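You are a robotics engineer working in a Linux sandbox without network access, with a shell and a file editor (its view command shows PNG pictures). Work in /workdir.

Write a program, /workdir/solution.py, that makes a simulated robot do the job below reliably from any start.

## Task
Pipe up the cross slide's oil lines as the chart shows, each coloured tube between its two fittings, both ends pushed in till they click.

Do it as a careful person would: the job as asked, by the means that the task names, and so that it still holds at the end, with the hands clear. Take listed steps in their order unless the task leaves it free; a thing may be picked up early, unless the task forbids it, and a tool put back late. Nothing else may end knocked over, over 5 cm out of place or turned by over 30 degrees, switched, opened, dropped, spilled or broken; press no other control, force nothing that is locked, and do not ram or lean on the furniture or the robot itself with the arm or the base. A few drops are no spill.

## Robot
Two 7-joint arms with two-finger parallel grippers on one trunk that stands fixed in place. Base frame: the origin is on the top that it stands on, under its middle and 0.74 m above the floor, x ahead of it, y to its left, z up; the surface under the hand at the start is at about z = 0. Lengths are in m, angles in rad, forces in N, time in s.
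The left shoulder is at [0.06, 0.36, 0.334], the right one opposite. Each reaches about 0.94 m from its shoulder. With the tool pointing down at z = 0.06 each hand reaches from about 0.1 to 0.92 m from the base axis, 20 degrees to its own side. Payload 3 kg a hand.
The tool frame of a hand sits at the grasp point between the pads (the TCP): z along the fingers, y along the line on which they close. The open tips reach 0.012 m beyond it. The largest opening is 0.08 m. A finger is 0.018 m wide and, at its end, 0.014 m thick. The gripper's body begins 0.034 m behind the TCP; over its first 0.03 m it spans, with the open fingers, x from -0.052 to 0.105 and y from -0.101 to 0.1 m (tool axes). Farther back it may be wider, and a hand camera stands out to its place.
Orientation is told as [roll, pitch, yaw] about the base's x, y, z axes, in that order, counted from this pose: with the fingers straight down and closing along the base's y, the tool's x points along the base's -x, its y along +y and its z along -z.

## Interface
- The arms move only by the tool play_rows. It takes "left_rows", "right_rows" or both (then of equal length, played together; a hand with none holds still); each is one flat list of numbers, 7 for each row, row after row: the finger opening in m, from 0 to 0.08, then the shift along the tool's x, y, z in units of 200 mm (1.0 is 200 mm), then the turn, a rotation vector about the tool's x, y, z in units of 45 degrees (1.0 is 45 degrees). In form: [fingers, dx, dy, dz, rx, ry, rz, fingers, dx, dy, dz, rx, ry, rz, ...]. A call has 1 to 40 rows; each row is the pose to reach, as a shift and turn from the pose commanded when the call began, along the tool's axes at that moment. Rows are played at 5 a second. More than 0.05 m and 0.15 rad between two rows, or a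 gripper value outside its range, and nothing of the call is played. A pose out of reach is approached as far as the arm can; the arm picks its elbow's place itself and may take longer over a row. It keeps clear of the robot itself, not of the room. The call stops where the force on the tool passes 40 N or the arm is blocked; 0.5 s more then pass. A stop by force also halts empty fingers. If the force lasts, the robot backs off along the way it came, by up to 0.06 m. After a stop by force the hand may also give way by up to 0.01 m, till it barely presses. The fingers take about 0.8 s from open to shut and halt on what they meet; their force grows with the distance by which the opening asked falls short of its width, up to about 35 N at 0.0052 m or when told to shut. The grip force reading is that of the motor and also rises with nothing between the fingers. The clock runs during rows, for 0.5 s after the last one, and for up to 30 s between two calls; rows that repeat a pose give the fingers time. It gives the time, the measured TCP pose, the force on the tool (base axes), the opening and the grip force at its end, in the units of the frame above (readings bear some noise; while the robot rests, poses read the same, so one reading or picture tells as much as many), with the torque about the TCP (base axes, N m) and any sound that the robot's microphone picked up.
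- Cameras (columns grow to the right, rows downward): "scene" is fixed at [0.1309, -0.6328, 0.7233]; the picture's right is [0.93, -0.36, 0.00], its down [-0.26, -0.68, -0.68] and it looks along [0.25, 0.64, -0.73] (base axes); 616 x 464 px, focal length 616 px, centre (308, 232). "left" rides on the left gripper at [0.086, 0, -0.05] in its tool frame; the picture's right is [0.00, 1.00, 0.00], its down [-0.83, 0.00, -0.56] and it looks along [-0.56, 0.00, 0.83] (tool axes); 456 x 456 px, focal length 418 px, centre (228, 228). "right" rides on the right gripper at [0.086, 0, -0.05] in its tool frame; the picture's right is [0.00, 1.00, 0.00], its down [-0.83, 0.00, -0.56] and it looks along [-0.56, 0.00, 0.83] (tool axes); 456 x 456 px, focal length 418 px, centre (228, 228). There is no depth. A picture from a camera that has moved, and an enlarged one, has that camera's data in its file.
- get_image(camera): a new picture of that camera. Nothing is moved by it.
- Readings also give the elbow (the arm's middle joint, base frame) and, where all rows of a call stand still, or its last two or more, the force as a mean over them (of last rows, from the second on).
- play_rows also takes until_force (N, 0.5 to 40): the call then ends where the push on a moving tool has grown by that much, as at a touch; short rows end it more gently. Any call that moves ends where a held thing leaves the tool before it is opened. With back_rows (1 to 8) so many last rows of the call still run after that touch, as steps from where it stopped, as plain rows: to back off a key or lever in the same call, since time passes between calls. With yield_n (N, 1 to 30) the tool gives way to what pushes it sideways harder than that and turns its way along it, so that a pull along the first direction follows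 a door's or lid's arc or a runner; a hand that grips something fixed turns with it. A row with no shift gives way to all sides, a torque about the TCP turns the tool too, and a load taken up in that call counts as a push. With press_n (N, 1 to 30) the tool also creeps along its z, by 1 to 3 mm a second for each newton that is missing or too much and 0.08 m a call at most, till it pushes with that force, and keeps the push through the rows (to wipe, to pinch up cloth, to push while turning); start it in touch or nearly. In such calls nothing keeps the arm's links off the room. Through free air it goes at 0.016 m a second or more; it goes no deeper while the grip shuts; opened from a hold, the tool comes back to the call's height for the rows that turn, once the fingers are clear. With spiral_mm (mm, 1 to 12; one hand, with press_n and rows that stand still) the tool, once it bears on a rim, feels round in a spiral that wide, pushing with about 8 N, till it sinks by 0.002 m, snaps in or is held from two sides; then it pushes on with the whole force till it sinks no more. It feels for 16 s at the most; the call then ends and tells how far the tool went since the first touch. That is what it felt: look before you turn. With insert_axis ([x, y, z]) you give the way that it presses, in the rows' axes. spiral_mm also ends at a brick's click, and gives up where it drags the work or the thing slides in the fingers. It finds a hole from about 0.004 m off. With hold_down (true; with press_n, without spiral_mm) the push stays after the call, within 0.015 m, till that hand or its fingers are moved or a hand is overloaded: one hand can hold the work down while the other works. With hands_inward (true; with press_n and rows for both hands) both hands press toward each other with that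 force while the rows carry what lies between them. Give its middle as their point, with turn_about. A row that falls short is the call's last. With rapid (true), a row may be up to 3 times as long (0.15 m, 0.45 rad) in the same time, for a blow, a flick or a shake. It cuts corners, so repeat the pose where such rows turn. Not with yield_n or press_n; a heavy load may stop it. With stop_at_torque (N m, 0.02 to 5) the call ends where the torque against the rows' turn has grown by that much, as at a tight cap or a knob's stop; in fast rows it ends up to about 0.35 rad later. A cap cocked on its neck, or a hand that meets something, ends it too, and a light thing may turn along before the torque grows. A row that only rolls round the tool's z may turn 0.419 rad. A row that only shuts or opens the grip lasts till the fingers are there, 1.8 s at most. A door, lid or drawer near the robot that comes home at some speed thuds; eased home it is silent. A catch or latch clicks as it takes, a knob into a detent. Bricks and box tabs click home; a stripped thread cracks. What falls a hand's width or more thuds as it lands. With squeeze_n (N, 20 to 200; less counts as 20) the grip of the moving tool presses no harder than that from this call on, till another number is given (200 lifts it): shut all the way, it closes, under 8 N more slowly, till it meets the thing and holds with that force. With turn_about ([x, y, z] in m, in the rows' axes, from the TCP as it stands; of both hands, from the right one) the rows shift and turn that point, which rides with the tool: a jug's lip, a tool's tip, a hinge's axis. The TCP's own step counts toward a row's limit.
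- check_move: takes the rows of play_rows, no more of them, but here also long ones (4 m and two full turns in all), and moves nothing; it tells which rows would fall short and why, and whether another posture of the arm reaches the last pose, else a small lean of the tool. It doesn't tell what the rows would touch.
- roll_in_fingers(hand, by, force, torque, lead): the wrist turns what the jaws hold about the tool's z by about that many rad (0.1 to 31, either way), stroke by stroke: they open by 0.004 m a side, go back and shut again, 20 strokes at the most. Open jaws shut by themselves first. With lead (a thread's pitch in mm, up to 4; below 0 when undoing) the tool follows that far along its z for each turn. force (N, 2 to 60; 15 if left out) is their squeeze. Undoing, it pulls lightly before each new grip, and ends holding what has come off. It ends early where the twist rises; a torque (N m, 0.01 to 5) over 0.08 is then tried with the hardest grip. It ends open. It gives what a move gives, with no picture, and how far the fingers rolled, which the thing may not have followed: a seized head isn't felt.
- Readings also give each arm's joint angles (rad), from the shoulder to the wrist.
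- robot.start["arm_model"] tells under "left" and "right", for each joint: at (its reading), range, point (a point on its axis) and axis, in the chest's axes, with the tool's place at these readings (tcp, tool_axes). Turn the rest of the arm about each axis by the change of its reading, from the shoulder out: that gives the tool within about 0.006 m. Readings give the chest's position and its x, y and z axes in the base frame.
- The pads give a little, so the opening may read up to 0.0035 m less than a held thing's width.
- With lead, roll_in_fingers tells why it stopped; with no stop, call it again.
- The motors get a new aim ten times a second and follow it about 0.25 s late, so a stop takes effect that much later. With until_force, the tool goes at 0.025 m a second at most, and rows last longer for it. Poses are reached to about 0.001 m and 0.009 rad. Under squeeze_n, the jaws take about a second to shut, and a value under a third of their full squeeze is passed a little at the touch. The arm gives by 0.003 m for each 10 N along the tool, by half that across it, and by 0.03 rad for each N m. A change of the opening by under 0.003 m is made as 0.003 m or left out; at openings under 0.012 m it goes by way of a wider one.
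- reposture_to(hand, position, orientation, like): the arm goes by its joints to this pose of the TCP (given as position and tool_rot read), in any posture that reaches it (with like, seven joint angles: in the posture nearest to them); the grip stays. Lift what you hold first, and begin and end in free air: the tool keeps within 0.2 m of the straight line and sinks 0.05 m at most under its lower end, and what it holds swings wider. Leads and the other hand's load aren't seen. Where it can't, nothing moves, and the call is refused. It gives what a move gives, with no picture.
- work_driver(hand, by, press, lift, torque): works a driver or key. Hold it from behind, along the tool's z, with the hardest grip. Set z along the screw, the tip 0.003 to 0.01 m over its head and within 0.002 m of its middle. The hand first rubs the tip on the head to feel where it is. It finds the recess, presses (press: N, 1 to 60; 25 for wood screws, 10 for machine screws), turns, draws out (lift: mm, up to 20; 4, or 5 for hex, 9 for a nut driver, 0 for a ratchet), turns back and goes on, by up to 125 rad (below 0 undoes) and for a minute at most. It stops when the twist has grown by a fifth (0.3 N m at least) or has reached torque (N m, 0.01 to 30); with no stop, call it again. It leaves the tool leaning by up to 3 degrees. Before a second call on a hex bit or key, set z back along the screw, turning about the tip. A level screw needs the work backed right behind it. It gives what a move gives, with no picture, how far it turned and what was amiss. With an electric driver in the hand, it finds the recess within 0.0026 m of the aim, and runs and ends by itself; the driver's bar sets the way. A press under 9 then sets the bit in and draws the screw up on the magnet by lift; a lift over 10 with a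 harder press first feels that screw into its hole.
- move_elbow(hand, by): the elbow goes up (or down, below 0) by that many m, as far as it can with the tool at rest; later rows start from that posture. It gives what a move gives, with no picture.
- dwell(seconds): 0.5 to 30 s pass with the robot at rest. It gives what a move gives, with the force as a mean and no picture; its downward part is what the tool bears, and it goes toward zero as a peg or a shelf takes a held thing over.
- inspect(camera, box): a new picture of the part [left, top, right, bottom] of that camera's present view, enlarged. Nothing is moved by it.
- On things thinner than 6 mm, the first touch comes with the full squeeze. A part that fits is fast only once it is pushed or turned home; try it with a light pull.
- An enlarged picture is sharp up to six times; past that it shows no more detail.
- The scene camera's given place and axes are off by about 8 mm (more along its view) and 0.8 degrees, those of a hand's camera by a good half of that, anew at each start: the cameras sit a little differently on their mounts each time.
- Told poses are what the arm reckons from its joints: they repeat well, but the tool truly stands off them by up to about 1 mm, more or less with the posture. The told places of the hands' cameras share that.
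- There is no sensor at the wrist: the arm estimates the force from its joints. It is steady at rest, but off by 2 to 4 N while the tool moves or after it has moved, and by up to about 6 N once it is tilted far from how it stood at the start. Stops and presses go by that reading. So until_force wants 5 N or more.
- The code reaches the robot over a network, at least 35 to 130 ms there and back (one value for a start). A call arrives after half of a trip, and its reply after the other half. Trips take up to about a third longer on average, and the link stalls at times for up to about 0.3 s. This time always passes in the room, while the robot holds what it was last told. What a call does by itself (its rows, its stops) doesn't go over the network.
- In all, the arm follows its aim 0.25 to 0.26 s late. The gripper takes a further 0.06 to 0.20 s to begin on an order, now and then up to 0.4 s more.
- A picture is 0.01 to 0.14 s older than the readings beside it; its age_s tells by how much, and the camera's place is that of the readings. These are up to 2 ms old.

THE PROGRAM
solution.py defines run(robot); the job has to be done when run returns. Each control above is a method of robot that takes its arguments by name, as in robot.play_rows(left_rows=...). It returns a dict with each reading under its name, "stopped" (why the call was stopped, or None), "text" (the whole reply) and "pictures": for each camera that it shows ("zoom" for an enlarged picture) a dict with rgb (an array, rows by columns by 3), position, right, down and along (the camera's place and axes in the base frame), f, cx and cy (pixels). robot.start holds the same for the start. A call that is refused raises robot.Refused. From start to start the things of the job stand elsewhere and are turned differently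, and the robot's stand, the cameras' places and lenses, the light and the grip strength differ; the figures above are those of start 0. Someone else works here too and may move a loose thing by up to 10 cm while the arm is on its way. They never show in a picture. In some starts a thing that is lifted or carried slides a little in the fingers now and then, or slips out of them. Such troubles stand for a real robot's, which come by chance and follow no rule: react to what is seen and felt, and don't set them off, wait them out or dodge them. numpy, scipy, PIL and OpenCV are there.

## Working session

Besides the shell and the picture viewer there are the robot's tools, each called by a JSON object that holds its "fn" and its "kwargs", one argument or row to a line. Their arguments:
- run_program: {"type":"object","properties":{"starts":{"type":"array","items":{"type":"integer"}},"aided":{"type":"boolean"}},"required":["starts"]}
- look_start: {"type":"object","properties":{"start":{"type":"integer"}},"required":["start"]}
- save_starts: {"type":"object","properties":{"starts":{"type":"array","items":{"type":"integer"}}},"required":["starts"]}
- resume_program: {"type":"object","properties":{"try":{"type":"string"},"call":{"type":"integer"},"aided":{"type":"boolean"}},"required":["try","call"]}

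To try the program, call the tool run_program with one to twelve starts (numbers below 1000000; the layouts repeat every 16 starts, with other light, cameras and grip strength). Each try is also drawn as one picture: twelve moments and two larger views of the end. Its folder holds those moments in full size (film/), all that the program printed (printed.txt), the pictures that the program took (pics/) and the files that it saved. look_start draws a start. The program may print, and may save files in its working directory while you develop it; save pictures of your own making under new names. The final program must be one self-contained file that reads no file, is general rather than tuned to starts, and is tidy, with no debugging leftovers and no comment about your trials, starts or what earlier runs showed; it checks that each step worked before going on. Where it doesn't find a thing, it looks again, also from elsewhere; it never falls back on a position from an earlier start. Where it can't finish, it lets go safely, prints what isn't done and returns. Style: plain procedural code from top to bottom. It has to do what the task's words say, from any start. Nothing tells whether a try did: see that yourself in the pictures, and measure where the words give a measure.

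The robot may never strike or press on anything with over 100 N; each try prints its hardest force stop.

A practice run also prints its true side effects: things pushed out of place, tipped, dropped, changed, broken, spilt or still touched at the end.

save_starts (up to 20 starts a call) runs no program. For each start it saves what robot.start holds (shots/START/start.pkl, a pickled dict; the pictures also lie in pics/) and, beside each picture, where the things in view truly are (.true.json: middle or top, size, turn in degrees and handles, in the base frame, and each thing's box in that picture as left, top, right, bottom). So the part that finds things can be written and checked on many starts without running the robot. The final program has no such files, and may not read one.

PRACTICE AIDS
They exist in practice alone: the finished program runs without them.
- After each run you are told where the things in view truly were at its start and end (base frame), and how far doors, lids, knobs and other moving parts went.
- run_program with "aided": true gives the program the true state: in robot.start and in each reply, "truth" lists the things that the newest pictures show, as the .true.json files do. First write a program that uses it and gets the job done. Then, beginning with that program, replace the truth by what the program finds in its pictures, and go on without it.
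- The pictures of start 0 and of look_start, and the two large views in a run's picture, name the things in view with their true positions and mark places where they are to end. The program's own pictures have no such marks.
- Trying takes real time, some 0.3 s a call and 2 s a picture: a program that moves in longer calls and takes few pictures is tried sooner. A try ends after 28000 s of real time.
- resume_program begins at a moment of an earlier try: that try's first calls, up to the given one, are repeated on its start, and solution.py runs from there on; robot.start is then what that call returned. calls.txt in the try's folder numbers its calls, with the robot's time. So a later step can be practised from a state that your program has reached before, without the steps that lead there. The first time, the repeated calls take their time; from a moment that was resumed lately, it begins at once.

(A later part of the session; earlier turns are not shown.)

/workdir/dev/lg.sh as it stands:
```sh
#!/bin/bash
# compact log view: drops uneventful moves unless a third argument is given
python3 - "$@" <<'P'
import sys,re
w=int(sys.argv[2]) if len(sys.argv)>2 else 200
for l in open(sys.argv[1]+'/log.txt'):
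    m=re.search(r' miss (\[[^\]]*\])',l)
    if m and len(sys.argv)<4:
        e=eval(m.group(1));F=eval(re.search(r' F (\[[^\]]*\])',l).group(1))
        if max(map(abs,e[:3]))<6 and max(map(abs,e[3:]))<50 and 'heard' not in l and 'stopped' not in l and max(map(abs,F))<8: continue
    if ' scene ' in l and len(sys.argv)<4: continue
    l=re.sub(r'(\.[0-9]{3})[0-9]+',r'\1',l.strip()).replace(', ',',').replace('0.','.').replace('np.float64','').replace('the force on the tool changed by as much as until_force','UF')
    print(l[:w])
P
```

{"fn": "run_program", "kwargs": {
  "starts": [0,1,2,4,7,8],
  "aided": true
}}

```text
start 0: the program ran to its end; ended at 1131 s after 475 calls; force stops 0; side effects: none; picture: runs/019_start0/film.png
truly, at the start (base frame, m): red oil tube middle [0.247, -0.193, 0.005]; red tube end middle [0.163, -0.126, 0.006], turned -120.0 degrees; red tube end middle [0.139, -0.17, 0.006], turned -120.0 degrees; yellow oil tube middle [0.295, 0.268, 0.006]; yellow tube end middle [0.227, 0.252, 0.009], turned -110.0 degrees; yellow tube end middle [0.192, 0.226, 0.006], turned -122.0 degrees; green oil tube middle [0.353, -0.232, 0.003]; green tube end middle [0.244, -0.24, 0.006], turned -72.0 degrees; green tube end middle [0.259, -0.288, 0.006], turned -72.0 degrees; white oil tube middle [0.368, 0.597, 0.003]; white tube end middle [0.262, 0.57, 0.006], turned -63.0 degrees; white tube end middle [0.285, 0.526, 0.006], turned -63.0 degrees; orange oil tube middle [0.295, 0.324, 0.003]; orange tube end middle [0.196, 0.371, 0.006], turned -102.0 degrees; orange tube end middle [0.186, 0.322, 0.006], turned -102.0 degrees; black oil tube middle [0.25, -0.069, 0.003]
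truly, at the end (base frame, m): red oil tube middle [0.224, 0.27, 0.026]; red tube end middle [0.269, 0.2, 0.044], turned 123.0 degrees; red tube end middle [0.319, 0.387, 0.007], turned 128.0 degrees; yellow oil tube middle [0.315, 0.09, 0.063]; yellow tube end middle [0.269, 0.16, 0.044], turned 123.0 degrees; yellow tube end middle [0.444, 0.087, 0.058], turned 2.0 degrees; green oil tube middle [0.283, 0.171, 0.098]; green tube end middle [0.269, 0.12, 0.044], turned 122.0 degrees; green tube end middle [0.381, 0.129, 0.058], turned 27.0 degrees; white oil tube middle [0.313, -0.003, 0.087]; white tube end middle [0.381, 0.045, 0.058], turned 121.0 degrees; white tube end middle [0.269, 0.08, 0.044], turned -123.0 degrees; orange oil tube middle [0.298, -0.053, 0.082]; orange tube end middle [0.269, 0.04, 0.044], turned -4.0 degrees; orange tube end middle [0.381, -0.039, 0.058], turned -90.0 degrees; black oil tube middle [0.353, -0.058, 0.047]
yellow 1 False 90 ; yellow 1 False 114 ; yellow 1 False 154 ; yellow 1 True 230 ; yellow WAY True 299 ; black 5 True 359 ; black SCREW True 423 ; orange 4 False 441 ; orange 4 False 453 ; orange 4 False 466 ; orange 4 False 491 ; orange 4 True 558 ; orange STOP True 625 ; red IN True 689 ; red OUT False 711 ; red OUT False 733 ; red OUT False 755 ; red OUT False 777 ; red OUT False 805 ; red OUT False 825 ; red OUT False 846 ; green 2 True 922 ; green GIB True 992 ; white 3 True 1059 ; white NUT True 1125 ;

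start 1: the program ran to its end; ended at 886 s after 392 calls; force stops 0; side effects: none; picture: runs/019_start1/film.png
truly, at the start (base frame, m): red oil tube middle [0.299, -0.317, 0.003]; red tube end middle [0.229, -0.233, 0.006], turned -127.0 degrees; red tube end middle [0.199, -0.272, 0.006], turned -127.0 degrees; yellow oil tube middle [0.398, 0.352, 0.004]; yellow tube end middle [0.306, 0.29, 0.006], turned -46.0 degrees; yellow tube end middle [0.347, 0.256, 0.006], turned -43.0 degrees; green oil tube middle [0.508, -0.331, 0.003]; green tube end middle [0.405, -0.368, 0.006], turned -57.0 degrees; green tube end middle [0.432, -0.41, 0.006], turned -57.0 degrees; white oil tube middle [0.284, 0.483, 0.003]; white tube end middle [0.175, 0.475, 0.006], turned -73.0 degrees; white tube end middle [0.19, 0.427, 0.006], turned -73.0 degrees; orange oil tube middle [0.431, 0.377, 0.004]; orange tube end middle [0.323, 0.4, 0.006], turned -89.0 degrees; orange tube end middle [0.325, 0.351, 0.006], turned -87.0 degrees; black oil tube middle [0.312, -0.125, 0.003]
truly, at the end (base frame, m): red oil tube middle [0.39, 0.12, 0.076]; red tube end middle [0.319, 0.15, 0.044], turned -121.0 degrees; red tube end middle [0.427, 0.185, 0.05], turned -179.0 degrees; yellow oil tube middle [0.426, 0.083, 0.076]; yellow tube end middle [0.494, 0.037, 0.058], turned -134.0 degrees; yellow tube end middle [0.319, 0.11, 0.044], turned -123.0 degrees; green oil tube middle [0.386, 0.018, 0.101]; green tube end middle [0.431, 0.079, 0.058], turned -180.0 degrees; green tube end middle [0.319, 0.07, 0.044], turned -58.0 degrees; white oil tube middle [0.358, -0.051, 0.092]; white tube end middle [0.431, -0.005, 0.058], turned 120.0 degrees; white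 tube end middle [0.319, 0.03, 0.044], turned -123.0 degrees; orange oil tube middle [0.405, -0.002, 0.076]; orange tube end middle [0.319, -0.01, 0.044], turned -122.0 degrees; orange tube end middle [0.431, -0.089, 0.058], turned 28.0 degrees; black oil tube middle [0.411, -0.008, 0.074]
black 5 True 133 ; black SCREW True 186 ; yellow 1 True 246 ; yellow WAY True 301 ; red IN False 338 ; red IN True 416 ; red OUT True 474 ; orange 4 True 541 ; orange STOP True 595 ; white 3 False 623 ; white 3 True 687 ; white NUT True 752 ; green 2 True 811 ; green GIB False 826 ; green GIB True 880 ;

start 2: the program ran to its end; ended at 1233 s after 517 calls; force stops 0; side effects: none; picture: runs/019_start2/film.png
truly, at the start (base frame, m): red oil tube middle [0.344, -0.187, 0.003]; red tube end middle [0.238, -0.162, 0.006], turned -90.0 degrees; red tube end middle [0.238, -0.212, 0.006], turned -90.0 degrees; yellow oil tube middle [0.306, 0.335, 0.006]; yellow tube end middle [0.201, 0.309, 0.006], turned 99.0 degrees; yellow tube end middle [0.238, 0.263, 0.007], turned 144.0 degrees; green oil tube middle [0.399, -0.34, 0.003]; green tube end middle [0.317, -0.269, 0.006], turned -118.0 degrees; green tube end middle [0.294, -0.313, 0.006], turned -118.0 degrees; white oil tube middle [0.29, 0.421, 0.003]; white tube end middle [0.212, 0.499, 0.006], turned -125.0 degrees; white tube end middle [0.188, 0.456, 0.006], turned -122.0 degrees; orange oil tube middle [0.392, 0.479, 0.003]; orange tube end middle [0.294, 0.528, 0.006], turned -104.0 degrees; orange tube end middle [0.282, 0.479, 0.006], turned -104.0 degrees; black oil tube middle [0.453, -0.089, 0.003]
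truly, at the end (base frame, m): red oil tube middle [0.147, -0.03, 0.009]; red tube end middle [0.244, 0.095, 0.007], turned -157.0 degrees; yellow oil tube middle [0.401, 0.14, 0.067]; yellow tube end middle [0.32, 0.21, 0.044], turned 57.0 degrees; yellow tube end middle [0.494, 0.137, 0.058], turned 120.0 degrees; green oil tube middle [0.348, 0.141, 0.091]; green tube end middle [0.32, 0.17, 0.044], turned 125.0 degrees; green tube end middle [0.431, 0.179, 0.058], turned 61.0 degrees; white oil tube middle [0.376, 0.064, 0.066]; white tube end middle [0.319, 0.13, 0.044], turned -123.0 degrees; white tube end middle [0.431, 0.095, 0.058], turned -179.0 degrees; orange oil tube middle [0.343, -0.004, 0.093]; orange tube end middle [0.431, 0.011, 0.058], turned 120.0 degrees; orange tube end middle [0.319, 0.09, 0.044], turned -123.0 degrees; black oil tube middle [0.408, 0.096, 0.071]; black tube end middle [0.319, 0.05, 0.044], turned -123.0 degrees
yellow 1 False 102 ; yellow 1 True 174 ; yellow WAY True 230 ; black 5 True 288 ; black SCREW True 342 ; white 3 False 369 ; white 3 True 433 ; white NUT True 491 ; red IN True 556 ; red OUT False 655 ; red OUT False 778 ; red OUT False 816 ; red OUT False 839 ; red OUT False 878 ; red OUT False 883 pop; red OUT False 885 pop; orange 4 False 901 pop; orange 4 True 960 pop; orange STOP True 1026 pop; green 2 True 1092 pop; green GIB False 1112 pop; green GIB False 1130 pop; green GIB False 1167 pop; green GIB True 1228 pop;

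start 4: the program ran to its end; ended at 894 s after 396 calls; force stops 0; side effects: none; picture: runs/019_start4/film.png
truly, at the start (base frame, m): red oil tube middle [0.31, -0.266, 0.003]; red tube end middle [0.205, -0.293, 0.006], turned -62.0 degrees; red tube end middle [0.228, -0.337, 0.006], turned -62.0 degrees; yellow oil tube middle [0.301, 0.218, 0.003]; yellow tube end middle [0.2, 0.258, 0.006], turned -98.0 degrees; yellow tube end middle [0.192, 0.208, 0.006], turned -98.0 degrees; green oil tube middle [0.385, -0.398, 0.003]; green tube end middle [0.283, -0.437, 0.006], turned -56.0 degrees; green tube end middle [0.31, -0.478, 0.006], turned -56.0 degrees; white oil tube middle [0.482, 0.353, 0.003]; white tube end middle [0.374, 0.366, 0.006], turned -84.0 degrees; white tube end middle [0.378, 0.316, 0.006], turned -84.0 degrees; orange oil tube middle [0.285, 0.349, 0.003]; orange tube end middle [0.176, 0.35, 0.006], turned -78.0 degrees; orange tube end middle [0.187, 0.302, 0.006], turned -78.0 degrees; black oil tube middle [0.378, -0.191, 0.003]
truly, at the end (base frame, m): red oil tube middle [0.234, 0.044, 0.032]; red tube end middle [0.211, -0.085, 0.006], turned 161.0 degrees; red tube end middle [0.269, 0.1, 0.044], turned -123.0 degrees; yellow oil tube middle [0.348, -0.019, 0.071]; yellow tube end middle [0.444, -0.013, 0.058], turned 119.0 degrees; yellow tube end middle [0.269, 0.06, 0.044], turned -59.0 degrees; green oil tube middle [0.279, 0.128, 0.036]; green tube end middle [0.269, 0.02, 0.044], turned -58.0 degrees; green tube end middle [0.401, 0.221, 0.006], turned 115.0 degrees; white oil tube middle [0.323, -0.104, 0.095]; white tube end middle [0.381, -0.055, 0.058], turned 147.0 degrees; white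 tube end middle [0.269, -0.02, 0.044], turned -124.0 degrees; orange oil tube middle [0.296, 0.279, 0.004]; orange tube end middle [0.181, 0.303, 0.006], turned -114.0 degrees; orange tube end middle [0.323, 0.402, 0.006], turned 171.0 degrees; black oil tube middle [0.345, -0.144, 0.102]
black 5 False 87 ; black 5 True 168 ; black SCREW True 229 ; yellow 1 True 302 ; yellow WAY True 357 ; red IN False 388 ; red IN True 445 ; red OUT False 449 ; red OUT False 451 ; red OUT False 453 ; red OUT False 455 ; red OUT False 457 ; red OUT False 459 ; orange 4 False 476 ; orange 4 False 514 ; orange 4 False 540 ; orange 4 False 556 ; orange 4 False 574 ; orange 4 False 592 ; orange 4 False 613 ; orange 4 False 635 ; white 3 True 698 ; white NUT True 760 ; green 2 False 774 ; green 2 False 787 ; green 2 True 854 ; green GIB False 876 ; green GIB False 881 ; green GIB False 883 ; green GIB False 886 ; green GIB False 888 ;

start 7: the program ran to its end; ended at 855 s after 378 calls; force stops 0; side effects: none; picture: runs/019_start7/film.png
truly, at the start (base frame, m): red oil tube middle [0.318, -0.159, 0.003]; red tube end middle [0.228, -0.098, 0.006], turned -111.0 degrees; red tube end middle [0.21, -0.144, 0.006], turned -111.0 degrees; yellow oil tube middle [0.538, 0.347, 0.003]; yellow tube end middle [0.429, 0.342, 0.006], turned -74.0 degrees; yellow tube end middle [0.442, 0.294, 0.006], turned -74.0 degrees; green oil tube middle [0.422, -0.377, 0.003]; green tube end middle [0.346, -0.299, 0.006], turned -123.0 degrees; green tube end middle [0.319, -0.341, 0.006], turned -123.0 degrees; white oil tube middle [0.474, 0.482, 0.003]; white tube end middle [0.377, 0.532, 0.006], turned -104.0 degrees; white tube end middle [0.365, 0.483, 0.006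], turned -104.0 degrees; orange oil tube middle [0.289, 0.366, 0.003]; orange tube end middle [0.183, 0.338, 0.006], turned -62.0 degrees; orange tube end middle [0.207, 0.294, 0.006], turned -62.0 degrees; black oil tube middle [0.425, -0.126, 0.003]
truly, at the end (base frame, m): red oil tube middle [0.321, 0.227, 0.051]; red tube end middle [0.319, 0.2, 0.044], turned 124.0 degrees; red tube end middle [0.426, 0.235, 0.05], turned -150.0 degrees; yellow oil tube middle [0.538, 0.347, 0.003]; yellow tube end middle [0.429, 0.342, 0.006], turned -74.0 degrees; yellow tube end middle [0.442, 0.294, 0.006], turned -74.0 degrees; green oil tube middle [0.326, 0.129, 0.11]; green tube end middle [0.319, 0.12, 0.044], turned 123.0 degrees; green tube end middle [0.431, 0.129, 0.058], turned 60.0 degrees; white oil tube middle [0.401, 0.112, 0.069]; white tube end middle [0.319, 0.08, 0.044], turned -123.0 degrees; white tube end middle [0.431, 0.045, 0.058], turned -27.0 degrees; orange oil tube middle [0.325, -0.035, 0.077]; orange tube end middle [0.431, -0.038, 0.058], turned 119.0 degrees; orange tube end middle [0.319, 0.04, 0.044], turned -37.0 degrees; black oil tube middle [0.408, -0.058, 0.076]
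black 5 True 128 ; black SCREW True 193 ; orange 4 False 227 ; orange 4 True 293 ; orange STOP True 354 ; yellow 1 False 361 ; yellow 1 False 363 ; yellow 1 False 365 ; yellow 1 False 367 ; yellow 1 False 370 ; yellow 1 False 372 ; yellow 1 False 374 ; yellow 1 False 376 ; red IN True 437 ; red OUT False 458 ; red OUT False 480 ; red OUT False 501 ; red OUT True 560 ; white 3 True 628 ; white NUT True 682 ; green 2 True 751 ; green GIB False 792 ; green GIB True 850 ;

start 8: the program ran to its end; ended at 975 s after 419 calls; force stops 0; side effects: none; picture: runs/019_start8/film.png
truly, at the start (base frame, m): red oil tube middle [0.334, -0.208, 0.003]; red tube end middle [0.236, -0.16, 0.006], turned -102.0 degrees; red tube end middle [0.226, -0.209, 0.006], turned -102.0 degrees; yellow oil tube middle [0.279, 0.208, 0.003]; yellow tube end middle [0.18, 0.19, 0.006], turned -81.0 degrees; yellow tube end middle [0.188, 0.14, 0.006], turned -81.0 degrees; green oil tube middle [0.435, -0.414, 0.003]; green tube end middle [0.352, -0.342, 0.006], turned -118.0 degrees; green tube end middle [0.329, -0.387, 0.006], turned -118.0 degrees; white oil tube middle [0.376, 0.445, 0.003]; white tube end middle [0.308, 0.53, 0.006], turned -129.0 degrees; white tube end middle [0.277, 0.491, 0.006], turned -129.0 degrees; orange oil tube middle [0.287, 0.355, 0.003]; orange tube end middle [0.18, 0.374, 0.006], turned -87.0 degrees; orange tube end middle [0.183, 0.324, 0.006], turned -87.0 degrees; black oil tube middle [0.3, 0.021, 0.03]
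truly, at the end (base frame, m): red oil tube middle [0.398, 0.135, 0.043]; red tube end middle [0.319, 0.15, 0.044], turned -123.0 degrees; red tube end middle [0.405, 0.13, 0.006], turned -20.0 degrees; yellow oil tube middle [0.38, 0.042, 0.062]; yellow tube end middle [0.494, 0.037, 0.058], turned -29.0 degrees; yellow tube end middle [0.319, 0.11, 0.044], turned 56.0 degrees; green oil tube middle [0.368, 0.02, 0.097]; green tube end middle [0.319, 0.07, 0.044], turned 123.0 degrees; green tube end middle [0.431, 0.079, 0.058], turned -149.0 degrees; white oil tube middle [0.419, 0.043, 0.082]; white tube end middle [0.319, 0.03, 0.044], turned -123.0 degrees; white tube end middle [0.43, -0.005, 0.059], turned -28.0 degrees; orange oil tube middle [0.353, -0.108, 0.079]; orange tube end middle [0.431, -0.089, 0.058], turned 120.0 degrees; orange tube end middle [0.319, -0.01, 0.044], turned -123.0 degrees; black oil tube middle [0.391, -0.106, 0.081]
black 5 True 133 ; black SCREW True 220 ; yellow 1 True 277 ; yellow WAY True 334 ; red IN True 391 ; red OUT False 451 ; red OUT True 507 pop; orange 4 False 535 pop; orange 4 False 559 pop; orange 4 False 592 pop; orange 4 True 660 pop; orange STOP True 722 pop; green 2 True 793 pop; green GIB True 855 pop; white 3 True 918 pop; white NUT True 970 pop;
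```

```bash
cd /workdir/runs; ../dev/lg.sh 019_start0 230 | head -150
```

```text
[21 36] rig [.269,.101,-.0,-.000] mount [4.3,.1,1.1,1.7,-.0,-.9,1.2,3.9,.6,5.9,-5.8,8.8] [10,12,11,10,11,9,11,12] rms .678
[23 40] look [('green',[.246,-.239],12,.66,.3),('green',[.26,-.288],12,.63,.08),('red',[.139,-.169],-24,.56,.37),('red',[.163,-.125],-24,.56,.48)]
[25 47] look [('black',[.146,-.075],0,.71,.12),('black',[.146,-.025],0,.7,.17),('red',[.139,-.169],-24,.58,.17),('green',[.245,-.24],12,.57,.25),('red',[.164,-.126],-24,.55,.15)]
[28 59] look [('orange',[.187,.322],-12,.61,.19),('orange',[.199,.371],-12,.57,.29),('black',[.374,.277],-180,.46,.4),('yellow',[.192,.227],-36,.46,.13),('black',[.261,.25],144,.42,.63),('yellow',[.225,.254],-24,.4,.35)]
[30 66] look [('white',[.288,.527],24,.74,.14),('white',[.264,.572],24,.73,.16),('orange',[.198,.372],-12,.59,.22),('orange',[.188,.323],-12,.54,.19),('black',[.314,.541],-156,.39,.03),('black',[.289,.585],-156,.36,.05)]
[30 66] ===== yellow 1
[32 74] look [('yellow',[.193,.227],-36,.51,.12),('yellow',[.227,.253],-24,.42,.36)]
[32 74] grasp right (.010,.25,False,.5) [.217,.257,.015,-.418,.25] room .014 reach -.010
[35 83] study [('yellow',[.227,.252],-18,.65,.33)] [([.227,.252,.009],-2.0),([.192,.226,.006],-32.0)]
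[36 86] right to [.217,.256,.033,-.314,.25] miss [3,-1,26,1,-8,-5] q [1.0,.69,.29,1.86,.11,.62,1.46] F [.3,-.2,.9] w .025  ["right hand out of reach,approached as far as the arm can: row 12 (row 12: the arm would meet the robot's 
[37 87] right fingers .026 .025 .0 [.3,-.1,.9]
[38 90] ===== yellow 1
[41 98] look [('yellow',[.194,.227],-36,.48,.14),('yellow',[.226,.253],-24,.41,.36)]
[41 98] grasp right (-.003,.25,False,1.4) [.196,.225,.015,-.628,.25] room .014 reach -.010
[44 107] study [('yellow',[.192,.227],-32,.74,.14)] [([.227,.252,.009],-2.0),([.192,.226,.006],-32.0)]
[45 110] right to [.195,.225,.033,-.558,.25] miss [2,-1,24,-1,-2,0] q [1.23,.58,.09,2.05,.41,.48,1.5] F [-.6,-.9,1.3] w .026  ["right hand out of reach,approached as far as the arm can: row 13 (row 13: the arm would meet the robot
[46 112] right fingers .026 .026 .1 [-.6,-.8,1.3]
[47 114] ===== yellow 1
[49 122] right repostured [-.17,-.13,-.26,2.06,-.26,1.76,-.39] [.400,-.579,.380,-.002,.597,.0] None
[51 124] look [('yellow',[.193,.227],-36,.49,.12),('yellow',[.227,.254],-24,.42,.38)]
[51 124] grasp right (-.003,.25,False,1.4) [.229,.252,.015,-.418,.25] room .01 reach .002
[54 134] study [('yellow',[.227,.253],-18,.65,.32)] [([.227,.252,.009],-2.0),([.192,.226,.006],-32.0)]
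[57 141] right fingers .0 .012 35.0 [-1.0,-3.1,6.0]
[58 143] spot [.171,.082] 106 [.04,.065,.03,.18,.6]
[61 152] right fingers .026 .025 .1 [.2,-1.0,1.2]
[63 154] ===== yellow 1
[65 158] look [('yellow',[.174,.087],120,.59,.16),('yellow',[.171,.23],-168,.5,.11)]
[65 158] grasp left (.012,.0,False,.0) [.180,.076,.013,-4.188,.0] room .015 reach .041
[68 168] study [('yellow',[.174,.087],122,.77,.12)] [([.174,.086,.006],122.0),([.172,.23,.006],191.0)]
[72 180] left fingers .0 .012 34.9 [-2.7,.0,-.1]
[73 182] spot [.356,.427] -108 [.04,.023,.03,.28,.0]
[78 199] right fingers .0 .011 35.2 [-.5,-.2,1.9]
[79 201] left fingers .026 .026 .1 [-1.6,-.3,-.5]
[82 212] right to [.396,.464,.336,-1.0,.0] miss [-47,-112,18,7,4,-4] q [-1.75,-1.11,2.21,.41,.83,1.77,2.05] F [1.0,-.7,2.2] w .011  ['right hand out of reach,approached as far as the arm can: row 19 (row 19: joint 7 at its end (1 
[89 223] right to [.269,.161,.062,-1.0,.0] miss [0,0,1,-3,0,-2] q [-.99,-.85,2.18,2.08,1.03,.8,1.54] F [-.8,-1.0,2.8] w .011 stopped in row 7 (right hand): the force on the tool changed by as much as was asked; the
[90 227] PRESS 1 -2.9 ['the right : [-.000,-.002,-.009]','heard: snap'] [-.2,-1.8,-1.9] .011
[91 228] right fingers .026 .026 .0 [-.3,.0,1.9]
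[93 230] ===== yellow WAY
[96 237] look [('yellow',[.285,.32],-180,.5,.49)]
[96 237] grasp right (.012,.0,False,.0) [.297,.32,.013,3.141,.0] room .015 reach -.009
[99 246] study [('yellow',[.284,.32],-176,.77,.32)] [([.269,.16,.044],213.0),([.285,.319,.006],185.0)]
[102 257] right fingers .0 .012 33.8 [-1.5,-.6,5.7]
[108 272] left fingers .0 .011 35.1 [-2.4,1.1,-.9]
[109 274] right fingers .026 .026 .0 [-.1,-.6,-.2]
[112 284] right repostured [-.2,-.13,-.24,2.06,-.26,1.75,-.39] [.400,-.579,.380,-.002,.592,.0] None
[117 295] PRESS WAY -2.3 ['the left : [-.001,-.001,-.009]','heard: snap'] [-.8,-.8,-1.6] .011
[118 297] left fingers .026 .026 .1 [-1.7,.1,-.7]
[120 299] ===== black 5
[122 301] look [('black',[.148,-.075],0,.73,.05),('black',[.148,-.025],0,.7,.05),('black',[.291,.071],-96,.33,.64)]
[122 301] grasp left (.010,.25,False,.5) [.137,-.074,.015,.0,.25] room .015 reach .046
[124 305] study [('black',[.147,-.074],0,.69,.06)] []
[127 311] left fingers .0 .012 35.3 [-2.4,.5,-1.4]
[128 313] spot [.346,-.236] 108 [.04,.004,.03,.25,.0]
[133 328] right fingers .0 .011 35.2 [.1,.1,6.1]
[134 331] left fingers .026 .026 .0 [-2.5,-.9,-.2]
[144 351] right to [.269,.001,.062,1.0,.0] miss [1,0,8,2,2,2] q [.23,.3,.69,2.62,-.61,.34,.48] F [-.1,.4,1.9] w .011 stopped in row 5 (right hand): the force on the tool changed by as much as was asked; the
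[145 356] PRESS 5 3.5 ['the right : [-.001,-.001,-.009]','heard: snap'] [-.2,-1.2,3.9] .011
[146 357] right fingers .026 .026 .0 [-.6,-.3,1.0]
[148 359] ===== black SCREW
[150 362] look [('black',[.383,-.24],156,.61,.25)]
[150 362] grasp left (.012,.0,False,.0) [.394,-.245,.013,-3.560,.0] room .044 reach .086
[153 371] study [('black',[.383,-.241],152,.48,.35)] [([.384,-.242,.011],157.0),([.269,.0,.044],-33.0)]
[156 383] left fingers .0 .011 34.7 [-2.4,2.7,3.6]
[162 399] right fingers .0 .012 35.2 [-2.2,1.8,4.7]
[163 402] left fingers .026 .026 .1 [-.5,-.5,-.8]
[166 410] left repostured [-.22,-.13,-.22,2.06,-.26,1.75,-.39] [.399,.580,.379,.004,.595,.0] None
[170 417] right to [.444,.003,.076,.0,.0] miss [0,0,4,-2,-2,4] q [.21,.46,.5,2.27,-.45,.5,1.08] F [1.2,-.9,3.0] w .012 stopped in row 7 (right hand): the force on the tool changed by as much as was asked; the
[171 420] PRESS SCREW .0 ['the right : [-.000,-.000,-.007]','heard: snap'] [.6,-.8,1.1] .012
[172 421] right fingers .026 .025 .0 [.0,.4,1.3]
[174 423] ===== orange 4
[177 430] look [('orange',[.201,.371],-12,.6,.28),('orange',[.186,.323],-12,.58,.19)]
[177 430] grasp left (-.003,.7,False,1.8) [.188,.322,.016,-.209,.7] room .008 reach .020
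[179 433] study [('orange',[.185,.323],-8,.77,.1)] [([.198,.37,.006],-16.0),([.184,.322,.006],-9.0)]
[180 438] left to [.188,.322,.034,-.139,.7] miss [1,0,20,0,-2,2] q [-1.44,-.2,1.83,3.03,.43,.82,-.23] F [-2.7,-.7,-.7] w .025  ["left hand out of reach,approached as far as the arm can: row 11 (row 11: the arm would meet the robot
[181 439] left fingers .026 .025 .1 [-2.8,-.8,-.9]
[182 441] ===== orange 4
[184 443] look [('orange',[.186,.323],-12,.6,.21),('orange',[.201,.371],-12,.57,.35)]
[184 443] grasp left (-.003,.7,False,1.8) [.203,.37,.016,-.209,.7] room .014 reach .026
[186 446] study [('orange',[.199,.371],-16,.78,.1)] [([.198,.37,.006],-16.0),([.184,.322,.006],-9.0)]
[187 450] left to [.202,.370,.034,-.279,.7] miss [1,0,17,-2,0,4] q [-1.74,-.19,1.94,3.03,.12,.75,-.26] F [-1.3,-.5,-1.8] w .025  ["left hand out of reach,approached as far as the arm can: row 11 (row 11: the arm would meet the rob
[188 451] left fingers .026 .025 .0 [-1.3,-.6,-1.8]
[189 453] ===== orange 4
[191 455] look [('orange',[.186,.323],-12,.58,.17),('orange',[.2,.372],-12,.58,.27)]
[191 455] grasp left (-.036,.5,False,2.1) [.221,.315,.014,-.209,.5] room .010 reach .006
[193 458] study [('orange',[.184,.322],-8,.77,.1)] [([.198,.37,.006],-16.0),([.184,.322,.006],-9.0)]
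[195 463] left to [.220,.317,.014,-.139,.5] miss [1,0,16,0,-8,3] q [-1.42,-.41,2.01,3.0,.92,.71,-.55] F [-.8,1.4,-1.7] w .025  ["left hand out of reach,approached as far as the arm can: row 3 (row 3: the arm would meet the robot's
[196 464] left fingers .026 .025 .2 [-.8,1.4,-1.8]
[197 466] ===== orange 4
[199 468] look [('orange',[.2,.371],-12,.61,.34),('orange',[.185,.324],-12,.54,.2)]
[199 468] grasp left (-.036,.5,False,2.1) [.234,.363,.014,-.209,.5] room .026 reach .012
[201 471] study [('orange',[.199,.371],-16,.78,.1)] [([.198,.37,.006],-16.0),([.184,.322,.006],-9.0)]
[204 478] left fingers .0 .002 35.0 [-3.0,.0,-.2]
[205 480] spot [.377,.500] -144 [.04,.056,.03,.22,.0]
[208 489] left fingers .026 .026 .1 [-1.3,-.1,.0]
[210 491] ===== orange 4
[212 496] look [('orange',[.366,.503],-120,.6,.09),('orange',[.188,.327],24,.58,.06)]
[212 496] grasp left (.012,.0,False,.0) [.372,.513,.013,-2.094,.0] room .095 reach .078
[214 499] study [('orange',[.366,.503],-122,.75,.11)] [([.366,.503,.006],59.0),([.187,.325,.006],22.0)]
[217 508] left fingers .0 .012 35.0 [-.7,-.7,.3]
[218 510] spot [.292,-.177] 96 [.04,.058,.03,.22,.0]
[223 526] right fingers .0 .011 34.8 [.8,-2.6,-1.1]
[224 527] left fingers .026 .026 .2 [-2.2,.5,.9]
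[227 537] left repostured [-.21,-.13,-.22,2.06,-.26,1.75,-.39] [.400,.579,.380,.000,.595,.001] None
[235 551] right to [.269,.041,.062,1.0,.0] miss [0,0,1,4,2,0] q [-.96,-.57,2.19,2.46,1.0,.55,-.61] F [-.9,-.4,2.1] w .011 stopped in row 7 (right hand): the force on the tool changed by as much as was asked; the
[236 554] PRESS 4 -2.6 ['the right : [-.000,-.000,-.008]','heard: snap'] [-.4,-.7,-2.2] .011
[237 556] right fingers .026 .026 .1 [-2.6,-.1,3.5]
[239 558] ===== orange STOP
[241 561] look [('orange',[.323,-.119],132,.62,.23)]
[241 561] grasp left (.012,.0,False,.0) [.330,-.128,.013,-3.979,.0] room .003 reach .052
[243 567] right repostured [-.22,-.13,-.21,2.06,-.26,1.75,-.39] [.400,-.580,.379,.000,.595,-.004] None
[245 572] study [('orange',[.323,-.120],132,.79,.28)] [([.269,.04,.044],86.0),([.323,-.122,.007],-49.0)]
[247 583] left to [.331,-.129,.013,-3.979,.0] miss [1,0,4,0,1,4] q [.38,.76,.63,2.08,-.85,.57,-2.35] F [-.9,4.5,2.3] w .026 stopped in row 6 (left hand): the force on the tool changed by as much as was asked; the c
[248 584] left fingers .0 .010 34.9 [.5,5.7,2.1]
[254 601] right fingers .0 .012 34.9 [.5,.9,1.8]
[255 602] left fingers .026 .025 .1 [-1.9,.6,-.5]
[258 611] left repostured [-.2,-.13,-.23,2.06,-.26,1.75,-.39] [.399,.580,.38,.000,.594,.001] None
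[263 621] PRESS STOP -2.4 ['the right : [-.000,-.000,-.006]','heard: snap'] [-.7,-.7,-.6] .012
[264 623] right fingers .026 .025 .0 [-.6,.0,1.9]
[266 625] ===== red IN
[268 627] look [('red',[.139,-.169],-24,.59,.06),('red',[.164,-.126],-24,.58,.13)]
[268 627] grasp left (.012,.0,False,.0) [.152,-.121,.013,-.418,.0] room .027 reach .005
[271 636] study [('red',[.164,-.125],-30,.78,.09)] [([.163,-.126,.006],-3.0),([.139,-.17,.006],-3.0)]
[274 643] left fingers .0 .012 34.9 [-2.7,.6,1.9]
[275 645] spot [.347,.438] -108 [.04,.074,.03,.25,.0]
[280 660] right fingers .0 .011 35.5 [.2,.7,1.7]
[281 661] left fingers .026 .026 .0 [-3.1,1.2,-1.7]
[284 672] right to [.387,.476,.336,-1.0,.0] miss [-45,-119,19,3,7,2] q [-1.71,-1.12,2.1,.43,.92,1.77,2.05] F [-.7,-1.0,.7] w .011  ['right hand out of reach,approached as far as the arm can: row 19 (row 19: joint 7 at its end (1 i
[291 683] right to [.269,.201,.062,-1.0,.0] miss [0,0,2,0,-3,0] q [-1.09,-.84,2.27,1.96,.92,.8,1.65] F [-2.1,-1.7,2.6] w .011 stopped in row 7 (right hand): the force on the tool changed by as much as was asked; the
[292 686] PRESS IN -1.7 ['the right : [-.000,-.001,-.008]','heard: snap'] [-.3,-1.7,-.5] .011
[293 687] right fingers .026 .026 .1 [-.5,-1.8,2.7]
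[295 689] ===== red OUT
[298 696] look [('red',[.289,.313],-144,.66,.12)]
[298 696] grasp right (.012,.0,False,.0) [.298,.320,.013,3.769,.0] room .009 reach -.007
[301 705] study [('red',[.289,.314],-146,.76,.08)] [([.269,.2,.044],213.0),([.289,.313,.007],213.0)]
[302 707] right to [.299,.321,.031,3.735,.0] miss [25,-21,137,-3103,499,2] q [.97,1.23,.47,.54,-.17,1.84,.59] F [-.6,-1.0,2.4] w .026  ['right hand out of reach,approached as far as the arm can: row 7 (row 7: the arm is stretched;
[303 708] right fingers .026 .026 .1 [-.6,-1.1,2.3]
[304 711] ===== red OUT
[307 718] look [('red',[.289,.313],-144,.62,.16)]
[307 718] grasp right (.012,.0,False,.0) [.299,.320,.013,3.769,.0] room .009 reach -.007
[310 727] study [('red',[.289,.313],-146,.77,.08)] [([.269,.2,.044],213.0),([.289,.313,.007],213.0)]
[311 729] right to [.299,.320,.031,3.735,.0] miss [27,-21,137,-3096,494,0] q [1.02,1.3,.4,.4,-.13,1.9,.56] F [1.5,-.5,2.5] w .025  ['right hand out of reach,approached as far as the arm can: row 7 (row 7: the arm is stretched; sho
[312 730] right fingers .026 .025 .1 [1.5,-.4,2.4]
[313 733] ===== red OUT
[316 740] look [('red',[.289,.313],-144,.6,.16)]
[316 740] grasp right (.012,.0,False,.0) [.299,.320,.013,3.769,.0] room .009 reach -.007
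[319 749] study [('red',[.289,.313],-148,.77,.08)] [([.269,.2,.044],213.0),([.289,.313,.007],213.0)]
[320 751] right to [.299,.320,.031,3.700,.0] miss [25,-21,139,-3006,482,4] q [1.03,1.21,.31,.55,-.06,1.83,.5] F [.0,-1.1,.5] w .026  ['right hand out of reach,approached as far as the arm can: row 7 (row 7: the arm is stretched; s
[321 752] right fingers .026 .026 .0 [.1,-1.1,.4]
[322 755] ===== red OUT
[325 762] look [('red',[.289,.313],-144,.62,.15)]Exception ignored on flushing sys.stdout:
BrokenPipeError: [Errno 32] Broken pipe
```

View /workdir/runs/019_start1/film.png

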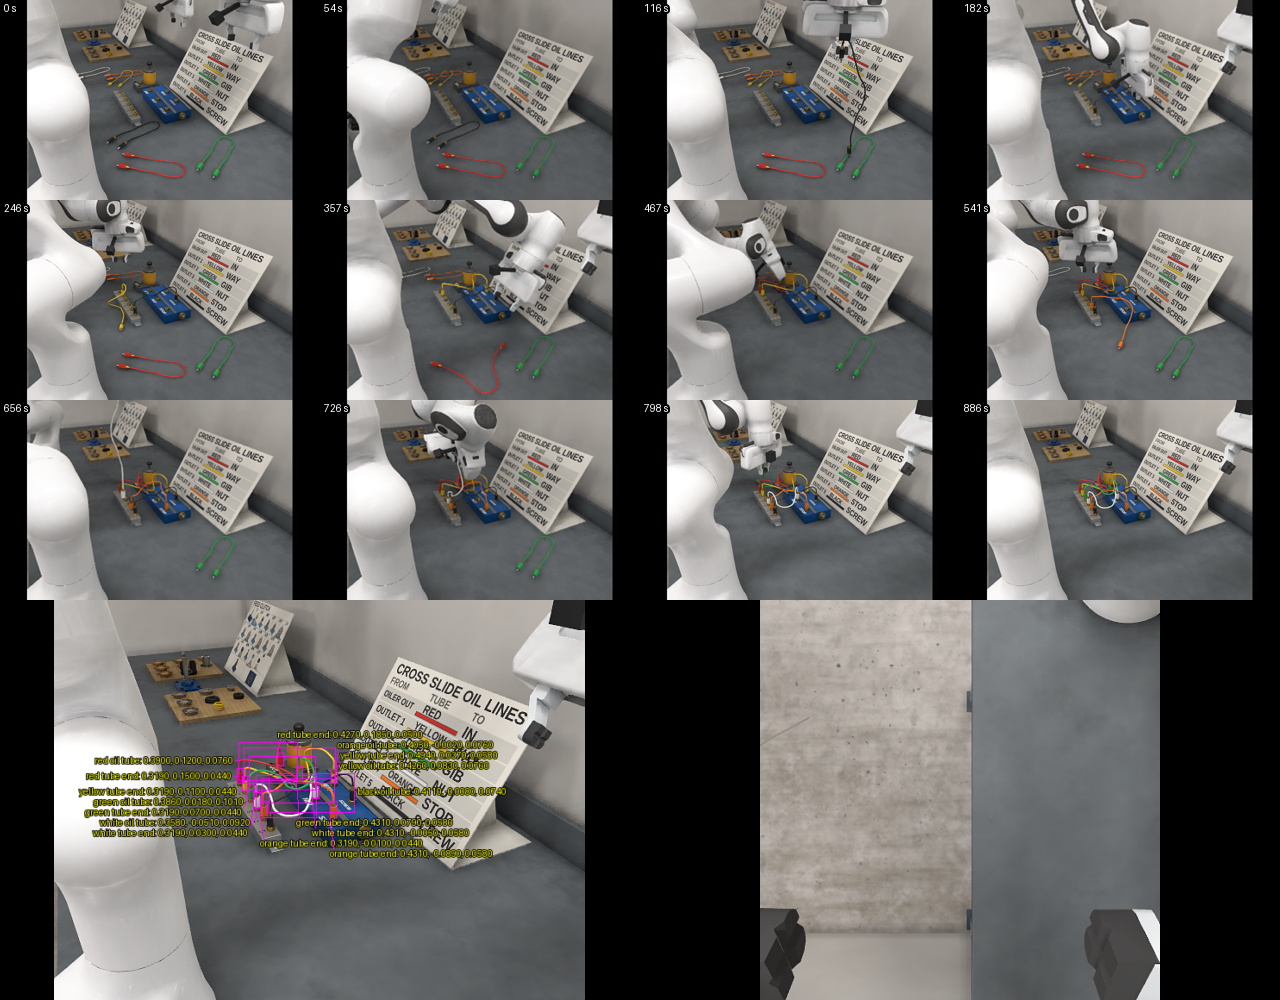

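```bash
cd /workdir/runs; ../dev/lg.sh 019_start2 260 | grep -v "fingers .026\|repostured" | awk '/===== red IN/{p=1} p' | head -90
```

```text
[217 491] ===== red IN
[219 494] look [('red',[.237,-.162],0,.67,.13),('red',[.244,-.212],0,.64,.03)]
[219 494] grasp left (.012,.0,False,.0) [.224,-.162,.013,.0,.0] room .056 reach .007
[222 503] study [('red',[.237,-.162],2,.81,.05)] [([.238,-.161,.006],2.0),([.244,-.211,.006],3.0)]
[225 510] left fingers .0 .012 29.5 [.7,-.3,1.5]
[226 512] spot [.230,-.017] 72 [.04,.046,.03,.28,.0]
[231 527] right fingers .0 .011 29.9 [-2.7,.5,-1.2]
[243 553] PRESS IN -3.1 ['the right : [.000,.000,-.007]','heard: snap'] [1.0,.6,-2.0] .011
[246 556] ===== red OUT
[248 560] look [('red',[.251,.007],48,.6,.15)]
[248 560] grasp right (.012,.0,False,.0) [.242,-.001,.013,.837,.0] room .027 reach .127
[250 563] study [('red',[.249,.006],52,.73,.15)] [([.319,.25,.044],-32.0),([.251,.007,.009],49.0)]
[253 570] right fingers .0 .012 29.9 [-1.3,.2,-1.5]
[259 584] left fingers .0 .013 3.3 [3.4,1.9,3.0]
[267 604] left to [.417,.284,.066,.0,-.384] miss [0,0,2,-1,2,2] q [-2.14,-.36,2.35,2.96,-.32,-.47,.6] F [1.4,1.1,-.2] w .013 stopped in row 7 (left hand): the force on the tool changed by as much as was asked; the c
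[268 612] PRESS OUT -2.4 ['the left : [-.006,.001,-.011]'] [-6.3,1.7,-3.7] .013
[274 627] PRESS OUT -4.0 ['the left : [-.003,-.002,-.009]'] [-3.9,-1.7,-3.9] .012
[280 642] PRESS OUT -4.3 ['the left : [-.002,.000,-.007]'] [-2.9,.5,-3.6] .012
[283 646] spot [.237,.001] 72 [.04,.044,.024,.26,.0]
[288 655] ===== red OUT
[290 658] look [('red',[.217,.053],-48,.39,.35)]
[290 658] grasp left (.012,.0,False,.0) [.208,.062,.013,-.837,.0] room .014 reach .063
[292 661] study [('red',[.218,.052],-48,.53,.37)] [([.319,.249,.044],-33.0),([.219,.053,.008],132.0)]
[294 667] left to [.210,.061,.013,-.837,.0] miss [0,0,3,2,0,3] q [1.03,.32,-.04,2.84,-.47,-.02,.63] F [2.2,3.8,-.8] w .025 stopped in row 5 (left hand): the force on the tool changed by as much as was asked; the c
[295 668] left fingers .0 .012 3.4 [2.7,4.2,.4]
[301 683] right fingers .0 .013 3.1 [.0,-.4,-.7]
[309 716] PRESS OUT -3.3 ['the right : [-.010,.008,-.001]'] [-1.7,8.0,-1.5] .011
[315 737] PRESS OUT -4.5 ['the right : [-.007,.003,-.000]'] [-8.2,4.3,-1.8] .011
[321 760] PRESS OUT -3.8 ['the right : [-.009,-.004,-.001]'] [-9.0,-4.7,-2.1] .011
[324 764] spot [.237,.001] 72 [.04,.04,.024,.26,.0]
[329 778] ===== red OUT
[331 781] look [('red',[.224,.05],-96,.39,.4)]
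[331 781] grasp left (-.003,.7,False,1.8) [.223,.047,.016,-1.675,.7] room .009 reach .060
[335 794] study [('red',[.224,.047],-90,.49,.34)] [([.319,.249,.044],-33.0),([.225,.049,.01],88.0)]
[338 802] left fingers .0 .013 29.9 [.3,-.1,-.1]
[339 804] spot [.197,.115] 48 [.028,.058,.028,.18,.0]
[344 816] ===== red OUT
[346 820] look [('red',[.219,.085],-60,.44,.34),('red',[.237,.065],144,.39,.2)]
[346 820] grasp left (-.003,.25,False,1.4) [.234,.066,.015,-3.769,.25] room .010 reach .043
[348 823] study [('red',[.237,.066],138,.44,.19)] [([.319,.249,.044],-33.0),([.219,.088,.006],125.0)]
[351 835] left fingers .0 .005 3.2 [1.2,1.2,.9]
[353 839] ===== red OUT
[355 846] look [('red',[.217,.089],-60,.49,.36),('red',[.235,.066],132,.37,.2)]
[355 846] grasp left (-.003,.45,True,1.9) [.218,.086,.016,-4.188,.45] room .002 reach .016
[357 849] study [('red',[.217,.088],-56,.62,.32)] [([.319,.249,.044],-33.0),([.218,.09,.007],124.0)]
[361 865] left fingers .0 .012 3.3 [2.1,1.8,.7]
[362 867] spot [.237,.001] 72 [.04,.04,.024,.26,.0]
[366 878] left to [.238,.005,.164,-1.887,-.004] miss [2,3,-3,-7,4,7] q [2.48,-.94,-1.48,2.64,-1.17,1.06,.0] F [7.9,15.4,-6.4] w .026
[367 878] ===== red OUT
[368 883] left to [.28,.001,.360,.0,.598] miss [-1,-3,3,13,6,1] q [2.25,-.65,-1.22,2.2,-.05,1.45,1.21] F [-.4,1.5,1.9] w .080  ['heard: pop']
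[369 883] look [('red',[.241,.094],-60,.56,.4),('red',[.058,-.079],-24,.48,.44),('red',[.085,-.084],-180,.37,.37)]
[369 883] ===== red OUT
[371 885] look [('red',[.241,.094],-60,.56,.41),('red',[.058,-.078],-24,.47,.43),('red',[.085,-.083],-180,.37,.37)]
[371 885] ===== orange 4
[373 890] look [('orange',[.293,.527],-12,.6,.33),('orange',[.282,.477],-12,.55,.25)]
[373 890] grasp left (.012,.0,False,.0) [.281,.529,.013,-.209,.0] room .077 reach .015
[375 892] study [('orange',[.294,.526],-12,.79,.13)] [([.294,.528,.006],-12.0),([.283,.479,.006],-13.0)]
[376 898] left to [.282,.529,.031,-.209,.0] miss [9,7,42,3,2,0] q [.65,-.08,-1.48,3.02,-.56,.15,-.47] F [1.1,3.4,1.0] w .026  ["left hand out of reach,approached as far as the arm can: row 10 (row 10: the arm would meet the robot's body; short by .017 m and .0
[378 901] ===== orange 4
[380 904] look [('orange',[.294,.526],-12,.61,.2),('orange',[.283,.478],-12,.58,.18)]
[380 904] grasp left (.010,.25,False,.5) [.272,.479,.015,-.209,.25] room .075 reach .016
[382 907] study [('orange',[.282,.478],-12,.78,.07)] [([.294,.528,.006],-12.0),([.283,.479,.006],-13.0)]
[385 913] left fingers .0 .012 3.2 [-.5,2.4,1.0]
[386 915] spot [.291,-.159] 84 [.04,.064,.03,.25,.0]
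[391 931] right fingers .0 .011 3.1 [-2.4,1.1,2.5]
[402 953] right to [.318,.088,.062,1.0,.0] miss [0,0,3,-7,0,-2] q [.32,.54,.67,2.28,-.68,.52,.53] F [-2.6,.8,-1.1] w .011 stopped in row 7 (right hand): the force on the tool changed by as much as was asked; the
[403 956] PRESS 4 -1.0 ['the right : [.001,.001,-.009]','heard: snap'] [1.9,2.2,-.5] .011
[406 960] ===== orange STOP
[408 963] look [('orange',[.366,-.161],120,.57,.04)]
[408 963] grasp left (.012,.0,False,.0) [.371,-.171,.013,-4.188,.0] room .053 reach .028
[411 973] study [('orange',[.365,-.161],126,.77,.07)] [([.367,-.162,.006],125.0),([.319,.09,.044],-33.0)]
[414 984] left fingers .0 .012 29.9 [2.7,2.2,.1]
[420 1002] right fingers .0 .011 29.5 [-3.3,.7,2.9]
[428 1019] right to [.430,.010,.076,.0,.0] miss [1,0,4,0,2,2] q [.3,.43,.45,2.3,-.39,.49,1.06] F [-1.1,.4,.6] w .011 stopped in row 7 (right hand): the force on the tool changed by as much as was asked; the
[429 1022] PRESS STOP .0 ['the right : [.001,.000,-.007]','heard: snap'] [2.5,1.0,.4] .011
[432 1026] ===== green 2
[434 1029] look [('green',[.317,-.27],-24,.68,.13),('green',[.294,-.315],-24,.64,.06)]
[434 1029] grasp left (.012,.0,False,.0) [.305,-.264,.013,-.418,.0] room .060 reach .013
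[437 1038] study [('green',[.316,-.269],-28,.82,.14)] [([.317,-.269,.006],-28.0),([.294,-.313,.006],-28.0)]
[440 1044] left fingers .0 .012 3.2 [-.7,3.3,.0]
[441 1046] spot [.347,.447] -96 [.04,.092,.03,.28,.0]
[446 1061] right fingers .0 .011 3.0 [-3.3,-.2,-.5]
[450 1074] right to [.373,.487,.336,-1.0,.0] miss [-33,-131,21,2,1,2] q [-1.72,-1.07,2.29,.47,.74,1.74,2.06] F [-1.8,-.9,-2.0] w .011  ['right hand out of reach,approached as far as the arm can: row 19 (row 19: joint 7 at its end (1 is at the shoulder); short 
[458 1088] PRESS 2 -1.7 ['the right : [.0,.000,-.007]','heard: snap'] [1.6,.8,-.4] .011
[461 1092] ===== green GIB
[464 1099] look [('green',[.262,.295],-132,.52,.12)]
[464 1099] grasp left (-.055,.75,False,2.4) [.225,.254,.015,-2.303,.75] room .012 reach -.013
[466 1102] study [('green',[.264,.298],-126,.75,.08)] [([.319,.17,.044],214.0),([.265,.3,.007],233.0)]
[467 1108] left to [.231,.253,.033,-2.199,.75] miss [44,-28,66,-2,6,5] q [.4,-.1,.51,2.98,-1.03,.81,-.36] F [2.1,1.3,-2.4] w .026 stopped in row 25 (left hand): the arm was blocked (arm near the robot's body); the comman ['stops so far: 1']
[469 1112] ===== green GIB
```

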